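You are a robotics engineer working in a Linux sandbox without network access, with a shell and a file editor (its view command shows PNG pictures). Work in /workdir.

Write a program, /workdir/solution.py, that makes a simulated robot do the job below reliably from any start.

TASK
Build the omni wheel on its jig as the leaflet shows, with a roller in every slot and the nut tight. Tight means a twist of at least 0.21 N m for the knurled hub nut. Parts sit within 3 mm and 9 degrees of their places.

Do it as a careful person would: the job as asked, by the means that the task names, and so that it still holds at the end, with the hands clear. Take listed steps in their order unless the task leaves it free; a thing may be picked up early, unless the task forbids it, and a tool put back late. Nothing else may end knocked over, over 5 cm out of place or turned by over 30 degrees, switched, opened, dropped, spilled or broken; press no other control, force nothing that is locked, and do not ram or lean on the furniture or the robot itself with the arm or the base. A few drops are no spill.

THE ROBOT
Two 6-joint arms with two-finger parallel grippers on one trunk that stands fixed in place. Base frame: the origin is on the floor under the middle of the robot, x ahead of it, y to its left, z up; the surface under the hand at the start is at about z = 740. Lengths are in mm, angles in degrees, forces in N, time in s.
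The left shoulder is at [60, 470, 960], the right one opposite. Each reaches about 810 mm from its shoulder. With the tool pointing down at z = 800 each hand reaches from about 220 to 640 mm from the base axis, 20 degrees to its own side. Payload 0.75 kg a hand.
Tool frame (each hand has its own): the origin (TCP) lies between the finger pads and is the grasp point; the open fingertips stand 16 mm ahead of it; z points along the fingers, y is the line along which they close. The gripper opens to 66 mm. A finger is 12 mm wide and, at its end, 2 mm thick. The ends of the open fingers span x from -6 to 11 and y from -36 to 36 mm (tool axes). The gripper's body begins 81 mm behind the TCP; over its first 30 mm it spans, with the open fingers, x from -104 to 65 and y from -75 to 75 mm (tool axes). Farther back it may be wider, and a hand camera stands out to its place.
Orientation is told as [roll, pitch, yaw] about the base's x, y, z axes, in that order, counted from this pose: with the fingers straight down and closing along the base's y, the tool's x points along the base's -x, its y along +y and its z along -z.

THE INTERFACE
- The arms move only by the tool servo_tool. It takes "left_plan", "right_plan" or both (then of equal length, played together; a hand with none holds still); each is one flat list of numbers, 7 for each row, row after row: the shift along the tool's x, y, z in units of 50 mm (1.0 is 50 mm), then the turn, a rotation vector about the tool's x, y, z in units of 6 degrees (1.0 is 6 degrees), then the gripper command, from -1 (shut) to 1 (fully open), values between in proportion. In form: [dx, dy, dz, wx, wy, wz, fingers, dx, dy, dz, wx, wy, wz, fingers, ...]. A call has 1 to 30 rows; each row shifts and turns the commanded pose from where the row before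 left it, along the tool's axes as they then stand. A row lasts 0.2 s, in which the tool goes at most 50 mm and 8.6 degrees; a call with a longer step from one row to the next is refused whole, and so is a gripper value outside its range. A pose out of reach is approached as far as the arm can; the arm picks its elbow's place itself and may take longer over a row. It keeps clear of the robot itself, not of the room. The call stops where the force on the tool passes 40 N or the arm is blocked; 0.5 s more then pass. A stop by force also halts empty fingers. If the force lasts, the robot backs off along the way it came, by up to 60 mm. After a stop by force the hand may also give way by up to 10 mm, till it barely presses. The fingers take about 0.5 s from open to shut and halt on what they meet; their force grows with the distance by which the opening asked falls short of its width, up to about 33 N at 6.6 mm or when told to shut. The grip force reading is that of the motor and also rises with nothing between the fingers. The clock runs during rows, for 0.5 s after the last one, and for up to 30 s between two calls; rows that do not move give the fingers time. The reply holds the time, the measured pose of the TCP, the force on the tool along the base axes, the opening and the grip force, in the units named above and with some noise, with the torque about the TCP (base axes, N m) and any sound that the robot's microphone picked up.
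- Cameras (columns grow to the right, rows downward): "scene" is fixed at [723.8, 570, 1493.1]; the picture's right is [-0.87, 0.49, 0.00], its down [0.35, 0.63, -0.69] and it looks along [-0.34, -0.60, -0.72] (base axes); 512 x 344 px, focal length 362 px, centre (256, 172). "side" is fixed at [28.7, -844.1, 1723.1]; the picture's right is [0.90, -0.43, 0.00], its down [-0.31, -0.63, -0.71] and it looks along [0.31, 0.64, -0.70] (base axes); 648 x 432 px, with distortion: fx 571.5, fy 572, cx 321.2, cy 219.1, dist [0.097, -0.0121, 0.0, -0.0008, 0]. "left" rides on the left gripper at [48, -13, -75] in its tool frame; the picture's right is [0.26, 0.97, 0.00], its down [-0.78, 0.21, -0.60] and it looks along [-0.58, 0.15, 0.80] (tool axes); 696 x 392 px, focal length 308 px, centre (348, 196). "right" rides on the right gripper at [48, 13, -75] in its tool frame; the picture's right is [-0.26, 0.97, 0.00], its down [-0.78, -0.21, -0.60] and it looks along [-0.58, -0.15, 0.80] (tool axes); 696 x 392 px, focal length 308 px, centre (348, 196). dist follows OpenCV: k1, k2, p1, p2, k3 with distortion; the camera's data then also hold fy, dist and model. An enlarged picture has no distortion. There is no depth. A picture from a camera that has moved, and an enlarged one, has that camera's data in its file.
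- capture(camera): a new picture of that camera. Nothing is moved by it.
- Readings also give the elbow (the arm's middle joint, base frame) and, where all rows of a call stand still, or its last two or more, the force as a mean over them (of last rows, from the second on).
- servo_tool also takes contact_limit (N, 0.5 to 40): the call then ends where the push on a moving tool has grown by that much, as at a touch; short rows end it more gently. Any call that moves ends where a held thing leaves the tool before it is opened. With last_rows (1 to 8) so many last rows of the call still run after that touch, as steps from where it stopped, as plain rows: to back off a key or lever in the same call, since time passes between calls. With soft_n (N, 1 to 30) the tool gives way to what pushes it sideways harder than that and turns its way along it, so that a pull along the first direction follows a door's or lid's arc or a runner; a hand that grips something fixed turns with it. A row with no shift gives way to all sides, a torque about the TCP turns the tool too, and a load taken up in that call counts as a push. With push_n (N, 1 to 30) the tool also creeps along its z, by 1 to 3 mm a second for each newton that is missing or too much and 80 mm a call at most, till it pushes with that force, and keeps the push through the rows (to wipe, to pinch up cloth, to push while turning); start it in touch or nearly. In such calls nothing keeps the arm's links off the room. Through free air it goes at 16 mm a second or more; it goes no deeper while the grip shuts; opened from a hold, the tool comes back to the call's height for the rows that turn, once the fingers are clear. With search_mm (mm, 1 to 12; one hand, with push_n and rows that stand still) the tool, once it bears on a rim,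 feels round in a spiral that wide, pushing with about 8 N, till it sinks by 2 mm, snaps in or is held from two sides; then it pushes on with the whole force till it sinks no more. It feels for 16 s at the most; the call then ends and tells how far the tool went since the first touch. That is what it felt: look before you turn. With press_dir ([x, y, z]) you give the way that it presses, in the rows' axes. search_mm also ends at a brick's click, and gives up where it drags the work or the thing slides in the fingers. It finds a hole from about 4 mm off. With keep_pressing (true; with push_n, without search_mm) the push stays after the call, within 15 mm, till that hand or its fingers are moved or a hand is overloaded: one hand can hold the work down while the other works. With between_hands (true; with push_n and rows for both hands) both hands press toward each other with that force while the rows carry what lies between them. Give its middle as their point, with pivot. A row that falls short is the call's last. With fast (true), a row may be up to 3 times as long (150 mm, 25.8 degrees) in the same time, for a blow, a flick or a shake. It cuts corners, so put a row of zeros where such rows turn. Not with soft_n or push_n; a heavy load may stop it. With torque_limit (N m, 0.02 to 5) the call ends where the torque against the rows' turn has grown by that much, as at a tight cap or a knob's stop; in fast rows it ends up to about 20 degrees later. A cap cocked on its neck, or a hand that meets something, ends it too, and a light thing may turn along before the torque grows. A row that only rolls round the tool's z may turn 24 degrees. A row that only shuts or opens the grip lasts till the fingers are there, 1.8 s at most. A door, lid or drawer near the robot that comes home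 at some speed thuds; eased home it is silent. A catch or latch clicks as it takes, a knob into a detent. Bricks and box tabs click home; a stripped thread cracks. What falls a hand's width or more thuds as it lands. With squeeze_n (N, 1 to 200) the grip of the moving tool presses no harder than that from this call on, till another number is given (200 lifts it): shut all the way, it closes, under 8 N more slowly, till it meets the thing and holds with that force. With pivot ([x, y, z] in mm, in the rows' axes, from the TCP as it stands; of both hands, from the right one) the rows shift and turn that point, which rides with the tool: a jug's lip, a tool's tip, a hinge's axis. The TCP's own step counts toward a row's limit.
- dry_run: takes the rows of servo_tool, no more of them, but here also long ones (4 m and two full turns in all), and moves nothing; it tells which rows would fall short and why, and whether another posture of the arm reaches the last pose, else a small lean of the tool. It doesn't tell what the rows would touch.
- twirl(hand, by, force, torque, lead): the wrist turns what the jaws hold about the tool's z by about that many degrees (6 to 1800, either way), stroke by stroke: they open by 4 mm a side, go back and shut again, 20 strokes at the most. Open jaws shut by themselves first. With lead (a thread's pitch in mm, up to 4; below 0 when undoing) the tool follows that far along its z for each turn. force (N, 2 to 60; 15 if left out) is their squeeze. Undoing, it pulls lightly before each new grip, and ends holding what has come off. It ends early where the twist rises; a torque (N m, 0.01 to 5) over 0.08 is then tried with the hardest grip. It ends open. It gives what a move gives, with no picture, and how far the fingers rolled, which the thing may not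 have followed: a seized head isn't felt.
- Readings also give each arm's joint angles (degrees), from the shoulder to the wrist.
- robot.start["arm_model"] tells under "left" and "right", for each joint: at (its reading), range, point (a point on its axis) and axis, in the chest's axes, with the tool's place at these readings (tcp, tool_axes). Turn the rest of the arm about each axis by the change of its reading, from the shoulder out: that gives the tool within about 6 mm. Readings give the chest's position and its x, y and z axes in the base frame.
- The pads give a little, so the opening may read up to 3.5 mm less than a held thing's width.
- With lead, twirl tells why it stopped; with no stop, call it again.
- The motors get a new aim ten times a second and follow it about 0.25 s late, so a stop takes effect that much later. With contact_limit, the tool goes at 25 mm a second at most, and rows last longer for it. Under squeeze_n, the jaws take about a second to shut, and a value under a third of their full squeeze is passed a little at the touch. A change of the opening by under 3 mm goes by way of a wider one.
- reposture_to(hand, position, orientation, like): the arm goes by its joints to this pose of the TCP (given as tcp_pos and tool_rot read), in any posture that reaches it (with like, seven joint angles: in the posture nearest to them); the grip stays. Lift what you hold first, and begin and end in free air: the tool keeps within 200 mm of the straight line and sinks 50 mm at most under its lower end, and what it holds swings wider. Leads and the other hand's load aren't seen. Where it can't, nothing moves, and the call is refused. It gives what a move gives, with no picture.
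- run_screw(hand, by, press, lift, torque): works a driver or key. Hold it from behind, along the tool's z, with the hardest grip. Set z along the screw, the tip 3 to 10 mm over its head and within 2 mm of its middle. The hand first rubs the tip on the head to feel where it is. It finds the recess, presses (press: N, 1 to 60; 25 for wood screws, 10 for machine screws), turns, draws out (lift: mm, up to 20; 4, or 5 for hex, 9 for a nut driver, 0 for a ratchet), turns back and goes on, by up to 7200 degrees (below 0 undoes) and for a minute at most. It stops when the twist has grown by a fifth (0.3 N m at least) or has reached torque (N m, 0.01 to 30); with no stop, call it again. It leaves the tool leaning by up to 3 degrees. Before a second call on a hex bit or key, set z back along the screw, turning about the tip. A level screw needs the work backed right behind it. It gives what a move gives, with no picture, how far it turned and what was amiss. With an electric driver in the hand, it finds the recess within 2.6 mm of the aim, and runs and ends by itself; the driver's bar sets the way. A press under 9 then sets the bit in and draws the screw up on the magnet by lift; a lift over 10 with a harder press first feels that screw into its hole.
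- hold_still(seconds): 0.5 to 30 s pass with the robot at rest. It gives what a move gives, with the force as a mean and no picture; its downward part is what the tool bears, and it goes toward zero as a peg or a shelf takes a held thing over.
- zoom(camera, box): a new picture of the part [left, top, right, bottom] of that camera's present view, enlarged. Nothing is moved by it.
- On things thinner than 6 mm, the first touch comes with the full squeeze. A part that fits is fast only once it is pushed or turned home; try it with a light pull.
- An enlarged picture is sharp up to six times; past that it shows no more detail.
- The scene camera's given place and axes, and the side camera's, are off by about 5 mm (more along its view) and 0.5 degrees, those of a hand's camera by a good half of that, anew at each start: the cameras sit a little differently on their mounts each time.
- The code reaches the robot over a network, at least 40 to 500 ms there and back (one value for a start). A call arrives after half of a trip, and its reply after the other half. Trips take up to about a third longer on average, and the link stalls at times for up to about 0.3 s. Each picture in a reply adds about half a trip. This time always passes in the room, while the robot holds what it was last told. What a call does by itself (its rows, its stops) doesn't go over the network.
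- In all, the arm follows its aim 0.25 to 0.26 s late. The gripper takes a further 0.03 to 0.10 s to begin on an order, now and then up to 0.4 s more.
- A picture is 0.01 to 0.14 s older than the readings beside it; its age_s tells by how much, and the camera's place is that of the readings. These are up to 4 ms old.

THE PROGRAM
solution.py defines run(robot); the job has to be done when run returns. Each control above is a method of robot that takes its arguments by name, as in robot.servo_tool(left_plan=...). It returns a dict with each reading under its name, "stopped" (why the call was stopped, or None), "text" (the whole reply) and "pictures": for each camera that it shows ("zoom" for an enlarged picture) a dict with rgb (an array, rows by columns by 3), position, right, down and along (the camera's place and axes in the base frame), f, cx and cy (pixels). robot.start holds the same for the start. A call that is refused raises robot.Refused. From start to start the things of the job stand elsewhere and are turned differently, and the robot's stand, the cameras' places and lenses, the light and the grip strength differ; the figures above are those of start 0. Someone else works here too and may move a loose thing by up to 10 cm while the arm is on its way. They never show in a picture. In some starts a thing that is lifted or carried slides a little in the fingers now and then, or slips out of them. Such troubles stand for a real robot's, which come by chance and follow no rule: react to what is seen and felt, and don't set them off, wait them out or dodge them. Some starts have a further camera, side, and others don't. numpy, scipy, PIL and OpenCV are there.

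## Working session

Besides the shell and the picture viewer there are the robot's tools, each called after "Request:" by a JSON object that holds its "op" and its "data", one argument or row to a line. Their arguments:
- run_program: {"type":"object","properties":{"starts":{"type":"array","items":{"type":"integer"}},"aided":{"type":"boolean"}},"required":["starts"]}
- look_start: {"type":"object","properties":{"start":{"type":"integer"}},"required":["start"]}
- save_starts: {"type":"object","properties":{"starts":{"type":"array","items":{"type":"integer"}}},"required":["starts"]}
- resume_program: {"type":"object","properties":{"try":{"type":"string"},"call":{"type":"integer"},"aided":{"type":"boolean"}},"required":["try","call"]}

Start 0 reads:
time_s: 0.0
left_tcp_pos: [342.6, 86.1, 1022.8]
left_tool_rot: [1.1, 0.8, -0.2]
left_contact_force: [-0.4, -0.2, -0.2]
left_wrist_torque: [0.01, 0.05, 0.03]
left_width: 65.9
left_grip_force: 0.1
left_joint angles: [53.6, 25.2, 0.0, 61.7, 0.0, 94.4, 53.4]
left_elbow: [167.1, 323.5, 1205.3]
right_tcp_pos: [354.0, -221.9, 1048.9]
right_tool_rot: [-0.7, 0.9, 0.1]
right_contact_force: [-0.1, 0.5, -0.4]
right_wrist_torque: [-0.01, -0.01, -0.01]
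right_width: 66.0
right_grip_force: 0.0
right_joint angles: [40.2, 5.6, 0.0, 85.2, 0.0, 90.4, 40.0]
right_elbow: [129.0, -410.8, 1253.4]
chest position: [-0.1, -0.0, 960.0]
chest axes: [[1.0, -0.0002, 0.0], [0.0002, 1.0, 0.0], [0.0, 0.0, 1.0]]
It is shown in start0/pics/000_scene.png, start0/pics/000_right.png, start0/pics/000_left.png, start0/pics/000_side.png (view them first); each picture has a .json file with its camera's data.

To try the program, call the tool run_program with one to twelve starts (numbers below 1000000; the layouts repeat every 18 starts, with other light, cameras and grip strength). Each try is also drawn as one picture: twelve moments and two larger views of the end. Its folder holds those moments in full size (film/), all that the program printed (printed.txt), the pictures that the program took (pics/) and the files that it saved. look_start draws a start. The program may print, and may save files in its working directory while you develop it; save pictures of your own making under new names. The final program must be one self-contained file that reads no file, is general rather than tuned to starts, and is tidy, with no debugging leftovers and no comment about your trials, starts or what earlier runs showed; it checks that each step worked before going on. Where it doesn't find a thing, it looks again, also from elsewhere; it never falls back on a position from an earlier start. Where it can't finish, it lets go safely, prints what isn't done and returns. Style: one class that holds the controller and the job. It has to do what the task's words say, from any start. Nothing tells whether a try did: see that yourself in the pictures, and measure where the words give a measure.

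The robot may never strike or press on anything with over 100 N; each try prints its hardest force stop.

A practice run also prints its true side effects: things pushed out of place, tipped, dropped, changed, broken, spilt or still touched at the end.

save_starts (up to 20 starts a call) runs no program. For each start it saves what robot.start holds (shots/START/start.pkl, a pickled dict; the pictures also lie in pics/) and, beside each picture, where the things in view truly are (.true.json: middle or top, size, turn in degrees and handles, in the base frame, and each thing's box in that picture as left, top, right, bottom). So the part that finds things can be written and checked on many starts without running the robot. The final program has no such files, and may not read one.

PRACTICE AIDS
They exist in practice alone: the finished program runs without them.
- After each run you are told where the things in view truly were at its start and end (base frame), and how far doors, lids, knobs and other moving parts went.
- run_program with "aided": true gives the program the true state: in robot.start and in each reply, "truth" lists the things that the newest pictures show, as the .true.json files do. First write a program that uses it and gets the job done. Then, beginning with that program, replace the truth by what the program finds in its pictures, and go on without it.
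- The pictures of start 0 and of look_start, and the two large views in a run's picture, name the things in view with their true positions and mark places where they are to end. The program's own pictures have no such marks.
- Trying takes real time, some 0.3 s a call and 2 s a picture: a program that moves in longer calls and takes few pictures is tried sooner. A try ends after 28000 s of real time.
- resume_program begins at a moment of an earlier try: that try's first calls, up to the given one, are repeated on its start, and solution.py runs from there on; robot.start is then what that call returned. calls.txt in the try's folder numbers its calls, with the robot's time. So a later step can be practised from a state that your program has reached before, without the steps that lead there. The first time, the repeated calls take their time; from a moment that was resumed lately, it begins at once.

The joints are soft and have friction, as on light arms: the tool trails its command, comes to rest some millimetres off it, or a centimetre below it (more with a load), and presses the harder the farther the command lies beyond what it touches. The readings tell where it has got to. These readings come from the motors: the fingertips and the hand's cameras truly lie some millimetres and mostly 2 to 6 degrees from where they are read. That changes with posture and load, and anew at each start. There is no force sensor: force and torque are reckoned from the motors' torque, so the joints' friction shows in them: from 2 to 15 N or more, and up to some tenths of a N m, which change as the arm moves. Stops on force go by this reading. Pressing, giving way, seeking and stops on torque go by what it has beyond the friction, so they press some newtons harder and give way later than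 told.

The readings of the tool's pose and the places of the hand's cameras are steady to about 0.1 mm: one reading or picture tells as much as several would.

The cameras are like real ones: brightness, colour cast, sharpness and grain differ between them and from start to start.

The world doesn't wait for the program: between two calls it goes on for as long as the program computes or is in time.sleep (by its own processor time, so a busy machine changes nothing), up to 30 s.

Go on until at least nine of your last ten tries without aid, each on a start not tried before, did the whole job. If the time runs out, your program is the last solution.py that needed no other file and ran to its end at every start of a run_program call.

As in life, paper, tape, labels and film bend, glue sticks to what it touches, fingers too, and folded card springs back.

```bash
cd /workdir; ls -laR . | head -50; for f in start0/pics/*.json; do echo $f; cat $f; echo; done; nproc; python3 -V
```

```text
.:
total 16
drwxr-xr-x  4 agent agent 4096 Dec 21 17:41 .
drwxr-xr-x 22 root  root  4096 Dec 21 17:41 ..
drwxr-xr-x  2 agent agent 4096 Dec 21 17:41 pics
drwxr-xr-x  3 agent agent 4096 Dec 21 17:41 start0

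./pics:
total 8
drwxr-xr-x 2 agent agent 4096 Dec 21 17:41 .
drwxr-xr-x 4 agent agent 4096 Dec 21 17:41 ..

./start0:
total 12
drwxr-xr-x 3 agent agent 4096 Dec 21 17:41 .
drwxr-xr-x 4 agent agent 4096 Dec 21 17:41 ..
drwxr-xr-x 2 agent agent 4096 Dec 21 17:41 pics

./start0/pics:
total 1356
drwxr-xr-x 2 agent agent   4096 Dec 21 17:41 .
drwxr-xr-x 3 agent agent   4096 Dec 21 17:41 ..
-rw-r--r-- 1 agent agent    195 Jan  1  1970 000_left.json
-rw-r--r-- 1 agent agent 357197 Jan  1  1970 000_left.png
-rw-r--r-- 1 agent agent    196 Jan  1  1970 000_right.json
-rw-r--r-- 1 agent agent 350133 Jan  1  1970 000_right.png
-rw-r--r-- 1 agent agent    193 Jan  1  1970 000_scene.json
-rw-r--r-- 1 agent agent 283295 Jan  1  1970 000_scene.png
-rw-r--r-- 1 agent agent    269 Jan  1  1970 000_side.json
-rw-r--r-- 1 agent agent 361906 Jan  1  1970 000_side.png
start0/pics/000_left.json
{"position": [295.6, 73.0, 1097.8], "right": [-0.2525, 0.9674, 0.0213], "down": [0.7834, 0.1914, 0.5912], "along": [0.5678, 0.1661, -0.8062], "f": 308.1, "cx": 348.0, "cy": 196.0, "age_s": 0.029}
start0/pics/000_right.json
{"position": [306.8, -208.5, 1124.8], "right": [0.255, 0.9668, -0.0153], "down": [0.784, -0.1975, 0.5885], "along": [0.5659, -0.162, -0.8083], "f": 308.1, "cx": 348.0, "cy": 196.0, "age_s": 0.052}
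start0/pics/000_scene.json
{"position": [723.8, 570.0, 1493.1], "right": [-0.8725, 0.4886, 0.0], "down": [0.3537, 0.6315, -0.69], "along": [-0.3371, -0.602, -0.7238], "f": 361.9, "cx": 256.0, "cy": 172.0, "age_s": 0.021}
start0/pics/000_side.json
{"position": [28.7, -844.1, 1723.1], "right": [0.9006, -0.4346, 0.0], "down": [-0.306, -0.6341, -0.7102], "along": [0.3086, 0.6396, -0.704], "f": 571.5, "cx": 321.2, "cy": 219.1, "fy": 572.0, "dist": [0.097, -0.0121, 0.0, -0.0008, 0], "model": "radial", "age_s": 0.034}
2
Python 3.13.15
```

View /workdir/start0/pics/000_scene.png

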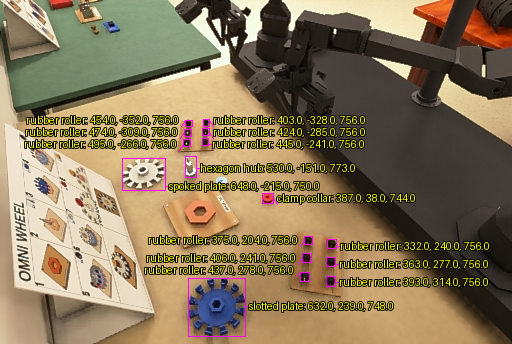

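View /workdir/start0/pics/000_right.png

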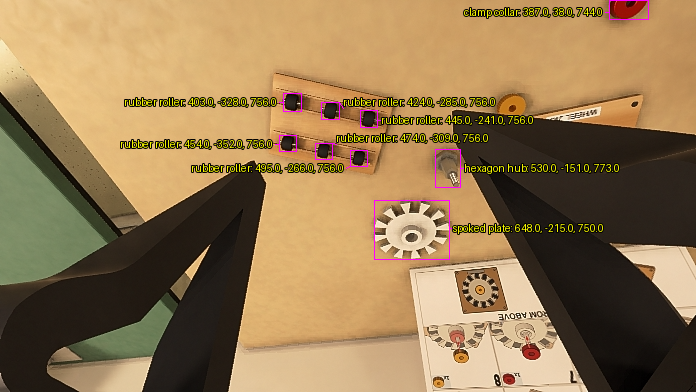

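View /workdir/start0/pics/000_left.png

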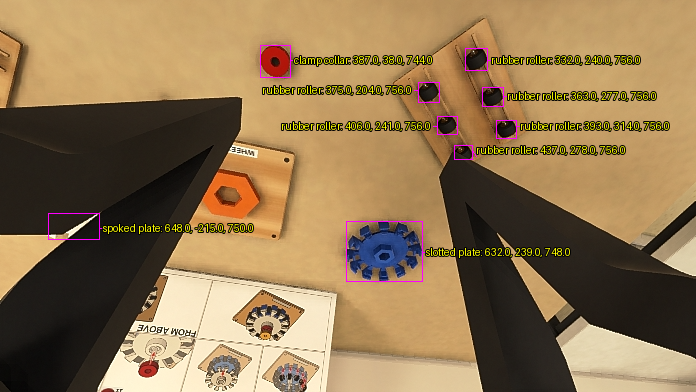

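View /workdir/start0/pics/000_side.png

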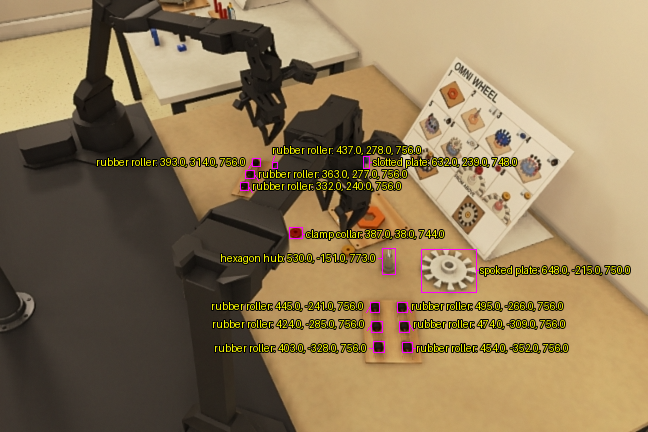

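Request:
{"op": "save_starts", "data": {
  "starts": [0,1,2,3,4,5,6,7,8,9,10,11,12,13,14,15,16,17]
}}

```text
shots/0: start.pkl, pics/000_scene.true.json, pics/000_right.true.json, pics/000_left.true.json, pics/000_side.true.json
shots/1: start.pkl, pics/000_scene.true.json, pics/000_right.true.json, pics/000_left.true.json, pics/000_side.true.json
shots/2: start.pkl, pics/000_scene.true.json, pics/000_right.true.json, pics/000_left.true.json, pics/000_side.true.json
shots/3: start.pkl, pics/000_scene.true.json, pics/000_right.true.json, pics/000_left.true.json, pics/000_side.true.json
shots/4: start.pkl, pics/000_scene.true.json, pics/000_right.true.json, pics/000_left.true.json, pics/000_side.true.json
shots/5: start.pkl, pics/000_scene.true.json, pics/000_right.true.json, pics/000_left.true.json, pics/000_side.true.json
shots/6: start.pkl, pics/000_scene.true.json, pics/000_right.true.json, pics/000_left.true.json, pics/000_side.true.json
shots/7: start.pkl, pics/000_scene.true.json, pics/000_right.true.json, pics/000_left.true.json, pics/000_side.true.json
shots/8: start.pkl, pics/000_scene.true.json, pics/000_right.true.json, pics/000_left.true.json, pics/000_side.true.json
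shots/9: start.pkl, pics/000_scene.true.json, pics/000_right.true.json, pics/000_left.true.json, pics/000_side.true.json
shots/10: start.pkl, pics/000_scene.true.json, pics/000_right.true.json, pics/000_left.true.json, pics/000_side.true.json
shots/11: start.pkl, pics/000_scene.true.json, pics/000_right.true.json, pics/000_left.true.json, pics/000_side.true.json
shots/12: start.pkl, pics/000_scene.true.json, pics/000_right.true.json, pics/000_left.true.json, pics/000_side.true.json
shots/13: start.pkl, pics/000_scene.true.json, pics/000_right.true.json, pics/000_left.true.json, pics/000_side.true.json
shots/14: start.pkl, pics/000_scene.true.json, pics/000_right.true.json, pics/000_left.true.json, pics/000_side.true.json
shots/15: start.pkl, pics/000_scene.true.json, pics/000_right.true.json, pics/000_left.true.json, pics/000_side.true.json
shots/16: start.pkl, pics/000_scene.true.json, pics/000_right.true.json, pics/000_left.true.json, pics/000_side.true.json
shots/17: start.pkl, pics/000_scene.true.json, pics/000_right.true.json, pics/000_left.true.json, pics/000_side.true.json
```

```bash
cd /workdir; cat > solution.py <<'E'
import numpy as np
def run(robot):
    s=robot.start
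    for k,v in s.items():
        if k!='pictures': print(k, repr(v))
    for k,v in s['pictures'].items(): print(k, {a:b for a,b in v.items() if a!='rgb'})
    r=robot.zoom(camera='side',box=[400,50,580,250])
    print(r['text'])
    print({k:v for k,v in r.items() if k!='pictures'})
    for k,v in r['pictures'].items(): print(k, {a:b for a,b in v.items() if a!='rgb'}, v['rgb'].shape)
    robot.zoom(camera='side',box=[420,70,520,160])
    robot.zoom(camera='side',box=[480,110,580,200])
    robot.zoom(camera='side',box=[405,120,505,210])
    robot.zoom(camera='side',box=[440,160,540,250])
    robot.zoom(camera='scene',box=[110,110,300,340])
    robot.zoom(camera='left',box=[330,200,440,300])
    robot.zoom(camera='left',box=[400,30,530,170])
    robot.zoom(camera='left',box=[190,130,310,250])
    robot.zoom(camera='right',box=[360,140,480,270])
    robot.zoom(camera='right',box=[270,70,400,180])
    robot.zoom(camera='right',box=[470,80,550,130])
E
```

```text
(no output)
```

Request:
{"op": "run_program", "data": {
  "starts": [0],
  "aided": true
}}

```text
start 0: the program ran to its end; ended at 2 s after 12 calls; force stops 0; side effects: none; picture: runs/002_start0/film.png
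truly, at the start (base frame, mm): hexagon hub middle [530.0, -151.0, 773.0], turned -61.0 degrees; slotted plate middle [632.0, 239.0, 748.0], turned -87.0 degrees; spoked plate middle [648.0, -215.0, 750.0], turned -104.0 degrees; clamp collar middle [387.0, 38.0, 744.0], turned -128.0 degrees; rubber roller middle [393.0, 314.0, 756.0], turned -130.0 degrees; rubber roller middle [363.0, 277.0, 756.0], turned -130.0 degrees; rubber roller middle [332.0, 240.0, 756.0], turned -130.0 degrees; rubber roller middle [437.0, 278.0, 756.0], turned -130.0 degrees; rubber roller middle [406.0, 241.0, 756.0], turned -130.0 degrees; rubber roller middle [375.0, 204.0, 756.0], turned -130.0 degrees; rubber roller middle [445.0, -241.0, 756.0], turned -116.0 degrees; rubber roller middle [424.0, -285.0, 756.0], turned -116.0 degrees; rubber roller middle [403.0, -328.0, 756.0], turned -116.0 degrees; rubber roller middle [495.0, -266.0, 756.0], turned -116.0 degrees; rubber roller middle [474.0, -309.0, 756.0], turned -116.0 degrees; rubber roller middle [454.0, -352.0, 756.0], turned -116.0 degrees
truly, at the end (base frame, mm): hexagon hub middle [530.0, -151.0, 773.0], turned -61.0 degrees; slotted plate middle [632.0, 239.0, 748.0], turned -87.0 degrees; spoked plate middle [648.0, -215.0, 750.0], turned -104.0 degrees; clamp collar middle [387.0, 38.0, 744.0], turned -128.0 degrees; rubber roller middle [393.0, 314.0, 756.0], turned -130.0 degrees; rubber roller middle [363.0, 277.0, 756.0], turned -130.0 degrees; rubber roller middle [332.0, 240.0, 756.0], turned -130.0 degrees; rubber roller middle [437.0, 278.0, 756.0], turned -130.0 degrees; rubber roller middle [406.0, 241.0, 756.0], turned -130.0 degrees; rubber roller middle [375.0, 204.0, 756.0], turned -130.0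 degrees; rubber roller middle [445.0, -241.0, 756.0], turned -116.0 degrees; rubber roller middle [424.0, -285.0, 756.0], turned -116.0 degrees; rubber roller middle [403.0, -328.0, 756.0], turned -116.0 degrees; rubber roller middle [495.0, -266.0, 756.0], turned -116.0 degrees; rubber roller middle [474.0, -309.0, 756.0], turned -116.0 degrees; rubber roller middle [454.0, -352.0, 756.0], turned -116.0 degrees
': [32.0, 28.0, 67.0], 'yaw': -61.0, 'tilt': 0, 'foot_top_z': [740.0, 807.0]}, {'name': 'slotted plate', 'centre': [632.0, 239.0, 748.0], 'size': [118.0, 118.0, 16.0], 'yaw': -87.0, 'tilt': 0, 'foot_top_z': [740.0, 756.0]}, {'name': 'spoked plate', 'centre': [648.0, -215.0, 750.0], 'size': [118.0, 118.0, 20.0], 'yaw': -104.0, 'tilt': 0, 'foot_top_z': [740.0, 760.0]}, {'name': 'clamp collar', 'centre': [387.0, 38.0, 744.0], 'size': [30.0, 30.0, 9.0], 'yaw': -128.0, 'tilt': 0, 'foot_top_z': [740.0, 749.0]}, {'name': 'rubber roller', 'centre': [393.0, 314.0, 756.0], 'size': [22.0, 20.0, 20.0], 'yaw': -130.0, 'tilt': 4, 'foot_top_z': [745.0, 766.0]}, {'name': 'rubber roller', 'centre': [363.0, 277.0, 756.0], 'size': [22.0, 20.0, 20.0], 'yaw': -130.0, 'tilt': 4, 'foot_top_z': [745.0, 766.0]}, {'name': 'rubber roller', 'centre': [332.0, 240.0, 756.0], 'size': [22.0, 20.0, 20.0], 'yaw': -130.0, 'tilt': 4, 'foot_top_z': [745.0, 766.0]}, {'name': 'rubber roller', 'centre': [437.0, 278.0, 756.0], 'size': [22.0, 20.0, 20.0], 'yaw': -130.0, 'tilt': 4, 'foot_top_z': [745.0, 766.0]}, {'name': 'rubber roller', 'centre': [406.0, 241.0, 756.0], 'size': [22.0, 20.0, 20.0], 'yaw': -130.0, 'tilt': 4, 'foot_top_z': [745.0, 766.0]}, {'name': 'rubber roller', 'centre': [375.0, 204.0, 756.0], 'size': [22.0, 20.0, 20.0], 'yaw': -130.0, 'tilt': 4, 'foot_top_z': [745.0, 766.0]}, {'name':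 'rubber roller', 'centre': [445.0, -241.0, 756.0], 'size': [22.0, 20.0, 20.0], 'yaw': -116.0, 'tilt': 4, 'foot_top_z': [745.0, 766.0]}, {'name': 'rubber roller', 'centre': [424.0, -285.0, 756.0], 'size': [22.0, 20.0, 20.0], 'yaw': -116.0, 'tilt': 4, 'foot_top_z': [745.0, 766.0]}, {'name': 'rubber roller', 'centre': [403.0, -328.0, 756.0], 'size': [22.0, 20.0, 20.0], 'yaw': -116.0, 'tilt': 4, 'foot_top_z': [745.0, 766.0]}, {'name': 'rubber roller', 'centre': [495.0, -266.0, 756.0], 'size': [22.0, 20.0, 20.0], 'yaw': -116.0, 'tilt': 4, 'foot_top_z': [745.0, 766.0]}, {'name': 'rubber roller', 'centre': [474.0, -309.0, 756.0], 'size': [22.0, 20.0, 20.0], 'yaw': -116.0, 'tilt': 4, 'foot_top_z': [745.0, 766.0]}, {'name': 'rubber roller', 'centre': [454.0, -352.0, 756.0], 'size': [22.0, 20.0, 20.0], 'yaw': -116.0, 'tilt': 4, 'foot_top_z': [745.0, 766.0]}]}
zoom {'position': array([  28.7, -844.1, 1723.1]), 'right': array([ 0.9006, -0.4346,  0.    ]), 'down': array([-0.306 , -0.6341, -0.7102]), 'along': array([ 0.3086,  0.6396, -0.704 ]), 'f': 1258.5, 'cx': -42.0, 'cy': 368.4, 'age_s': 0.041} (436, 648, 3)
```

```bash
cd /workdir; ls -R runs | head -70; head -c 6000 runs/002_start0/printed.txt; cat shots/0/pics/000_right.true.json
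```

```text
runs:
002_start0

runs/002_start0:
calls.txt
film
film.png
pics
printed.txt
solution.py

runs/002_start0/film:
00_0s.png
01_0s.png
02_0s.png
03_0s.png
04_0s.png
05_0s.png
06_2s.png
07_2s.png
08_2s.png
09_2s.png
10_2s.png
11_2s.png

runs/002_start0/pics:
000_left.json
000_left.png
000_right.json
000_right.png
000_scene.json
000_scene.png
000_side.json
000_side.png
001_zoom.json
001_zoom.png
002_zoom.json
002_zoom.png
003_zoom.json
003_zoom.png
004_zoom.json
004_zoom.png
005_zoom.json
005_zoom.png
006_zoom.json
006_zoom.png
007_zoom.json
007_zoom.png
008_zoom.json
008_zoom.png
009_zoom.json
009_zoom.png
010_zoom.json
010_zoom.png
011_zoom.json
011_zoom.png
012_zoom.json
012_zoom.png
stopped None
text 'time_s: 0.0\nleft_tcp_pos: [342.6, 86.1, 1022.8]\nleft_tool_rot: [1.1, 0.8, -0.2]\nleft_contact_force: [-0.4, -0.2, -0.2]\nleft_wrist_torque: [0.01, 0.05, 0.03]\nleft_width: 65.9\nleft_grip_force: 0.1\nleft_joint angles: [53.6, 25.2, 0.0, 61.7, 0.0, 94.4, 53.4]\nleft_elbow: [167.1, 323.5, 1205.3]\nright_tcp_pos: [354.0, -221.9, 1048.9]\nright_tool_rot: [-0.7, 0.9, 0.1]\nright_contact_force: [-0.1, 0.5, -0.4]\nright_wrist_torque: [-0.01, -0.01, -0.01]\nright_width: 66.0\nright_grip_force: 0.0\nright_joint angles: [40.2, 5.6, 0.0, 85.2, 0.0, 90.4, 40.0]\nright_elbow: [129.0, -410.8, 1253.4]\nchest position: [-0.1, -0.0, 960.0]\nchest axes: [[1.0, -0.0002, 0.0], [0.0002, 1.0, 0.0], [0.0, 0.0, 1.0]]'
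time_s 0.0
left_tcp_pos [342.6, 86.1, 1022.8]
left_tool_rot [1.1, 0.8, -0.2]
left_contact_force [-0.4, -0.2, -0.2]
left_wrist_torque [0.01, 0.05, 0.03]
left_width 65.9
left_grip_force 0.1
left_joint angles [53.6, 25.2, 0.0, 61.7, 0.0, 94.4, 53.4]
left_elbow [167.1, 323.5, 1205.3]
right_tcp_pos [354.0, -221.9, 1048.9]
right_tool_rot [-0.7, 0.9, 0.1]
right_contact_force [-0.1, 0.5, -0.4]
right_wrist_torque [-0.01, -0.01, -0.01]
right_width 66.0
right_grip_force 0.0
right_joint angles [40.2, 5.6, 0.0, 85.2, 0.0, 90.4, 40.0]
right_elbow [129.0, -410.8, 1253.4]
chest position [-0.1, -0.0, 960.0]
chest axes [[1.0, -0.0002, 0.0], [0.0002, 1.0, 0.0], [0.0, 0.0, 1.0]]
truth [{'name': 'hexagon hub', 'centre': [530.0, -151.0, 773.0], 'size': [32.0, 28.0, 67.0], 'yaw': -61.0, 'tilt': 0, 'foot_top_z': [740.0, 807.0]}, {'name': 'slotted plate', 'centre': [632.0, 239.0, 748.0], 'size': [118.0, 118.0, 16.0], 'yaw': -87.0, 'tilt': 0, 'foot_top_z': [740.0, 756.0]}, {'name': 'spoked plate', 'centre': [648.0, -215.0, 750.0], 'size': [118.0, 118.0, 20.0], 'yaw': -104.0, 'tilt': 0, 'foot_top_z': [740.0, 760.0]}, {'name': 'clamp collar', 'centre': [387.0, 38.0, 744.0], 'size': [30.0, 30.0, 9.0], 'yaw': -128.0, 'tilt': 0, 'foot_top_z': [740.0, 749.0]}, {'name': 'rubber roller', 'centre': [393.0, 314.0, 756.0], 'size': [22.0, 20.0, 20.0], 'yaw': -130.0, 'tilt': 4, 'foot_top_z': [745.0, 766.0]}, {'name': 'rubber roller', 'centre': [363.0, 277.0, 756.0], 'size': [22.0, 20.0, 20.0], 'yaw': -130.0, 'tilt': 4, 'foot_top_z': [745.0, 766.0]}, {'name': 'rubber roller', 'centre': [332.0, 240.0, 756.0], 'size': [22.0, 20.0, 20.0], 'yaw': -130.0, 'tilt': 4, 'foot_top_z': [745.0, 766.0]}, {'name': 'rubber roller', 'centre': [437.0, 278.0, 756.0], 'size': [22.0, 20.0, 20.0], 'yaw': -130.0, 'tilt': 4, 'foot_top_z':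 [745.0, 766.0]}, {'name': 'rubber roller', 'centre': [406.0, 241.0, 756.0], 'size': [22.0, 20.0, 20.0], 'yaw': -130.0, 'tilt': 4, 'foot_top_z': [745.0, 766.0]}, {'name': 'rubber roller', 'centre': [375.0, 204.0, 756.0], 'size': [22.0, 20.0, 20.0], 'yaw': -130.0, 'tilt': 4, 'foot_top_z': [745.0, 766.0]}, {'name': 'rubber roller', 'centre': [445.0, -241.0, 756.0], 'size': [22.0, 20.0, 20.0], 'yaw': -116.0, 'tilt': 4, 'foot_top_z': [745.0, 766.0]}, {'name': 'rubber roller', 'centre': [424.0, -285.0, 756.0], 'size': [22.0, 20.0, 20.0], 'yaw': -116.0, 'tilt': 4, 'foot_top_z': [745.0, 766.0]}, {'name': 'rubber roller', 'centre': [403.0, -328.0, 756.0], 'size': [22.0, 20.0, 20.0], 'yaw': -116.0, 'tilt': 4, 'foot_top_z': [745.0, 766.0]}, {'name': 'rubber roller', 'centre': [495.0, -266.0, 756.0], 'size': [22.0, 20.0, 20.0], 'yaw': -116.0, 'tilt': 4, 'foot_top_z': [745.0, 766.0]}, {'name': 'rubber roller', 'centre': [474.0, -309.0, 756.0], 'size': [22.0, 20.0, 20.0], 'yaw': -116.0, 'tilt': 4, 'foot_top_z': [745.0, 766.0]}, {'name': 'rubber roller', 'centre': [454.0, -352.0, 756.0], 'size': [22.0, 20.0, 20.0], 'yaw': -116.0, 'tilt': 4, 'foot_top_z': [745.0, 766.0]}]
arm_model {'left': {'at': [53.64, 25.17, 0.0, 61.72, 0.01, 94.43, 53.4], 'range': [[-175.0, 175.0], [-104.0, 70.0], [0.0, 0.0], [2.0, 178.0], [-175.0, 175.0], [-105.0, 126.0], [-175.0, 175.0]], 'point': [[60.0, 470.0, -48.1], [60.0, 470.0, 0.0], [60.0, 470.0, 0.0], [167.6, 323.8, 246.2], [286.0, 163.0, 257.0], [345.2, 82.6, 262.5], [343.7, 84.5, 157.7]], 'axis': [[0.0, 0.0, -1.0], [0.8053, 0.5928, 0.0], [0.0, 0.0, 0.0], [0.8053, 0.5928, 0.0], [-0.5919, 0.8042, -0.0543], [0.8054, 0.5928, -0.0003], [0.0139, -0.0184, 0.9997]], 'slides': [False, False, False, False, False, False, False], 'tcp': [342.5, 86.3, 62.8], 'tool_axes':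 [[-0.9999, 0.0034, 0.0132], [0.0036, 0.9998, 0.0184], [-0.0131, 0.0184, -0.9997]]}, 'right': {'at': [40.16, 5.64, 0.0, 85.16, 0.02, 90.36, 40.04], 'range': [[-175.0, 175.0], [-104.0, 70.0], [0.0, 0.0], [2.0, 178.0], [-175.0, 175.0], [-105.0, 126.0], [-175.0, 175.0]], 'point': [[60.0, -470.0, -48.0], [60.0, -470.0, 0.0], [60.0, -470.0, 0.0], [127.8, -412.8, 292.7], [280.7, -283.8, 289.9], [357.1, -219.3, 288.5], [355.4, -220.7, 183.8]], 'axis': [[0.0, 0.0, 1.0], [-0.6449, 0.7643, 0.0], [0.0, 0.0, 0.0], [-0.6449, 0.7643, 0.0], [0.7642, 0.6448, -0.0139], [-0.6449, 0.7643, 0.0003], [-0.0156, -0.0127, -0.9998]], 'slides': [False, False, False, False, False, False, False], 'tcp': [354.0, -221.9, 88.8], 'tool_axes': [[-0.9999, -0.0012, 0.0148], [-0.0014, 0.9999, -0.0127], [-0.0148, -0.0127, -0.9998]]}}
scene {'position': array([ 723.8,  570. , 1493.1]), 'right': array([-0.8725,  0.4886,  0.    ]), 'down': array([ 0.3537,  0.6315, -0.69  ]), 'along': array([-0.3371, -0.602 , -0.7238]), 'f': 361.9, 'cx': 256.0, 'cy': 172.0, 'age_s': 0.021}
right {'position': array([ 306.8, -208.5, 1124.8]), 'right': array([ 0.255 ,  0.9668, -0.0153]), 'down': array([ 0.784 , -0.1975,  0.5885]), 'along': array([ 0.5659, -0.162 , -0.8083]), 'f': 308.1, 'cx': 348.0, 'cy': 196.0, 'age_s': 0.052}
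left {'position': array([ 295.6,   73. , 1097.8]), 'right': array([-0.2525,  0.9674,  0.0213]), 'down': array([0.7834, 0.1914, 0.5912]), 'along': array([ 0.5678,  0.1661, -0.8062]), 'f': 308.1, 'cx': 348.0, 'cy': 196.0, 'age_s': 0.029}
side {'position': array([  28.7, -844.1, 1723.1]), 'right': array([ 0.9006, -0.4346,  0.    ]), 'down': array([-0.306 , -0.6341, -0.7102]{"time_s": 0.0, "things": [{"name": "hexagon hub", "centre": [530.0, -151.0, 773.0], "size": [32.0, 28.0, 67.0], "yaw": -61.0, "tilt": 0, "foot_top_z": [740.0, 807.0], "box": [435, 149, 460, 187]}, {"name": "slotted plate", "centre": [632.0, 239.0, 748.0], "size": [118.0, 118.0, 16.0], "yaw": -87.0, "tilt": 0, "foot_top_z": [740.0, 756.0]}, {"name": "spoked plate", "centre": [648.0, -215.0, 750.0], "size": [118.0, 118.0, 20.0], "yaw": -104.0, "tilt": 0, "foot_top_z": [740.0, 760.0], "box": [374, 200, 449, 259]}, {"name": "clamp collar", "centre": [387.0, 38.0, 744.0], "size": [30.0, 30.0, 9.0], "yaw": -128.0, "tilt": 0, "foot_top_z": [740.0, 749.0], "box": [609, 0, 648, 19]}, {"name": "rubber roller", "centre": [393.0, 314.0, 756.0], "size": [22.0, 20.0, 20.0], "yaw": -130.0, "tilt": 4, "foot_top_z": [745.0, 766.0]}, {"name": "rubber roller", "centre": [363.0, 277.0, 756.0], "size": [22.0, 20.0, 20.0], "yaw": -130.0, "tilt": 4, "foot_top_z": [745.0, 766.0]}, {"name": "rubber roller", "centre": [332.0, 240.0, 756.0], "size": [22.0, 20.0, 20.0], "yaw": -130.0, "tilt": 4, "foot_top_z": [745.0, 766.0]}, {"name": "rubber roller", "centre": [437.0, 278.0, 756.0], "size": [22.0, 20.0, 20.0], "yaw": -130.0, "tilt": 4, "foot_top_z": [745.0, 766.0]}, {"name": "rubber roller", "centre": [406.0, 241.0, 756.0], "size": [22.0, 20.0, 20.0], "yaw": -130.0, "tilt": 4, "foot_top_z": [745.0, 766.0]}, {"name": "rubber roller",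 "centre": [375.0, 204.0, 756.0], "size": [22.0, 20.0, 20.0], "yaw": -130.0, "tilt": 4, "foot_top_z": [745.0, 766.0]}, {"name": "rubber roller", "centre": [445.0, -241.0, 756.0], "size": [22.0, 20.0, 20.0], "yaw": -116.0, "tilt": 4, "foot_top_z": [745.0, 766.0], "box": [360, 110, 377, 127]}, {"name": "rubber roller", "centre": [424.0, -285.0, 756.0], "size": [22.0, 20.0, 20.0], "yaw": -116.0, "tilt": 4, "foot_top_z": [745.0, 766.0], "box": [321, 102, 339, 119]}, {"name": "rubber roller", "centre": [403.0, -328.0, 756.0], "size": [22.0, 20.0, 20.0], "yaw": -116.0, "tilt": 4, "foot_top_z": [745.0, 766.0], "box": [283, 93, 301, 111]}, {"name": "rubber roller", "centre": [495.0, -266.0, 756.0], "size": [22.0, 20.0, 20.0], "yaw": -116.0, "tilt": 4, "foot_top_z": [745.0, 766.0], "box": [350, 150, 367, 166]}, {"name": "rubber roller", "centre": [474.0, -309.0, 756.0], "size": [22.0, 20.0, 20.0], "yaw": -116.0, "tilt": 4, "foot_top_z": [745.0, 766.0], "box": [315, 143, 332, 159]}, {"name": "rubber roller", "centre": [454.0, -352.0, 756.0], "size": [22.0, 20.0, 20.0], "yaw": -116.0, "tilt": 4, "foot_top_z": [745.0, 766.0], "box": [279, 135, 296, 151]}]}
```

View /workdir/runs/002_start0/pics/001_zoom.png

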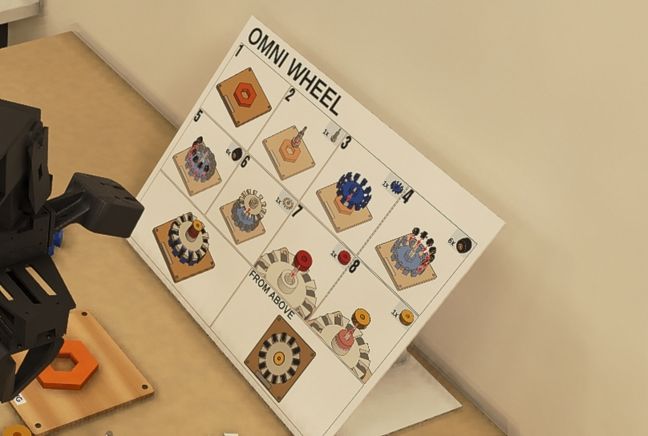

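View /workdir/runs/002_start0/pics/002_zoom.png

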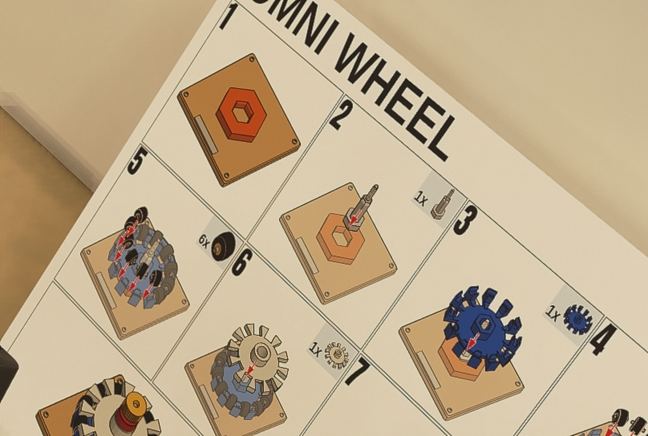

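View /workdir/runs/002_start0/pics/007_zoom.png

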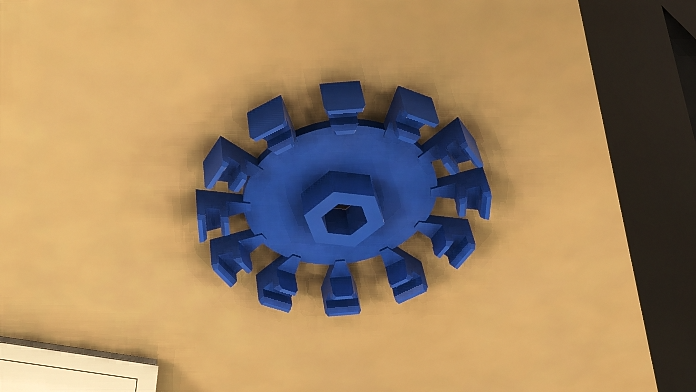

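View /workdir/runs/002_start0/pics/010_zoom.png

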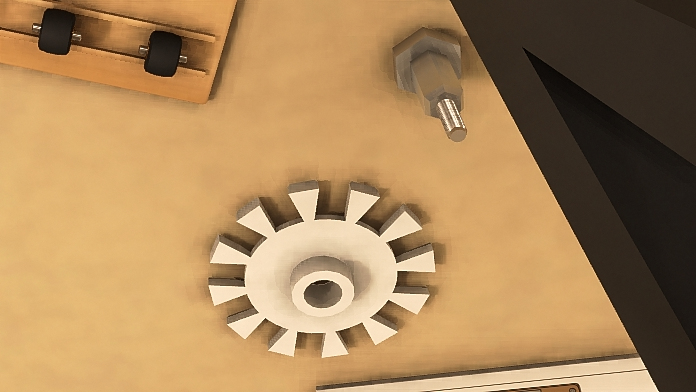

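```bash
cd /workdir; mkdir -p v; cat > mont.py <<'E'
import sys,cv2,numpy as np
def mont(files,out,cols=2,w=None):
    ims=[cv2.imread(f) if isinstance(f,str) else f for f in files]
    if w: ims=[cv2.resize(i,(w,int(i.shape[0]*w/i.shape[1])),interpolation=cv2.INTER_AREA if w<i.shape[1] else cv2.INTER_CUBIC) for i in ims]
    H=max(i.shape[0] for i in ims);W=max(i.shape[1] for i in ims)
    rows=(len(ims)+cols-1)//cols
    o=np.zeros((rows*H,cols*W,3),np.uint8)
    for k,i in enumerate(ims):
        o[k//cols*H:k//cols*H+i.shape[0],k%cols*W:k%cols*W+i.shape[1]]=i
        if isinstance(files[k],str): cv2.putText(o,files[k].split('/')[-1][:-4],(k%cols*W+3,k//cols*H+12),0,0.4,(0,255,0),1)
    cv2.imwrite(out,o)
if __name__=='__main__':
    mont(sys.argv[4:],sys.argv[1],int(sys.argv[2]),int(sys.argv[3]) or None)
E
p=runs/002_start0/pics; python3 mont.py v/a.png 2 0 $p/003_zoom.png $p/004_zoom.png $p/005_zoom.png $p/009_zoom.png $p/008_zoom.png $p/012_zoom.png
python3 mont.py v/b.png 3 0 shots/{0,1,2,3,4,5,6,7,8}/pics/000_scene.png;python3 mont.py v/c.png 3 0 shots/{9,10,11,12,13,14,15,16,17}/pics/000_scene.png; ls shots/*/pics | head -20
```

```text
shots/0/pics:
000_left.json
000_left.png
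000_left.true.json
000_right.json
000_right.png
000_right.true.json
000_scene.json
000_scene.png
000_scene.true.json
000_side.json
000_side.png
000_side.true.json

shots/1/pics:
000_left.json
000_left.png
000_left.true.json
000_right.json
000_right.png
```

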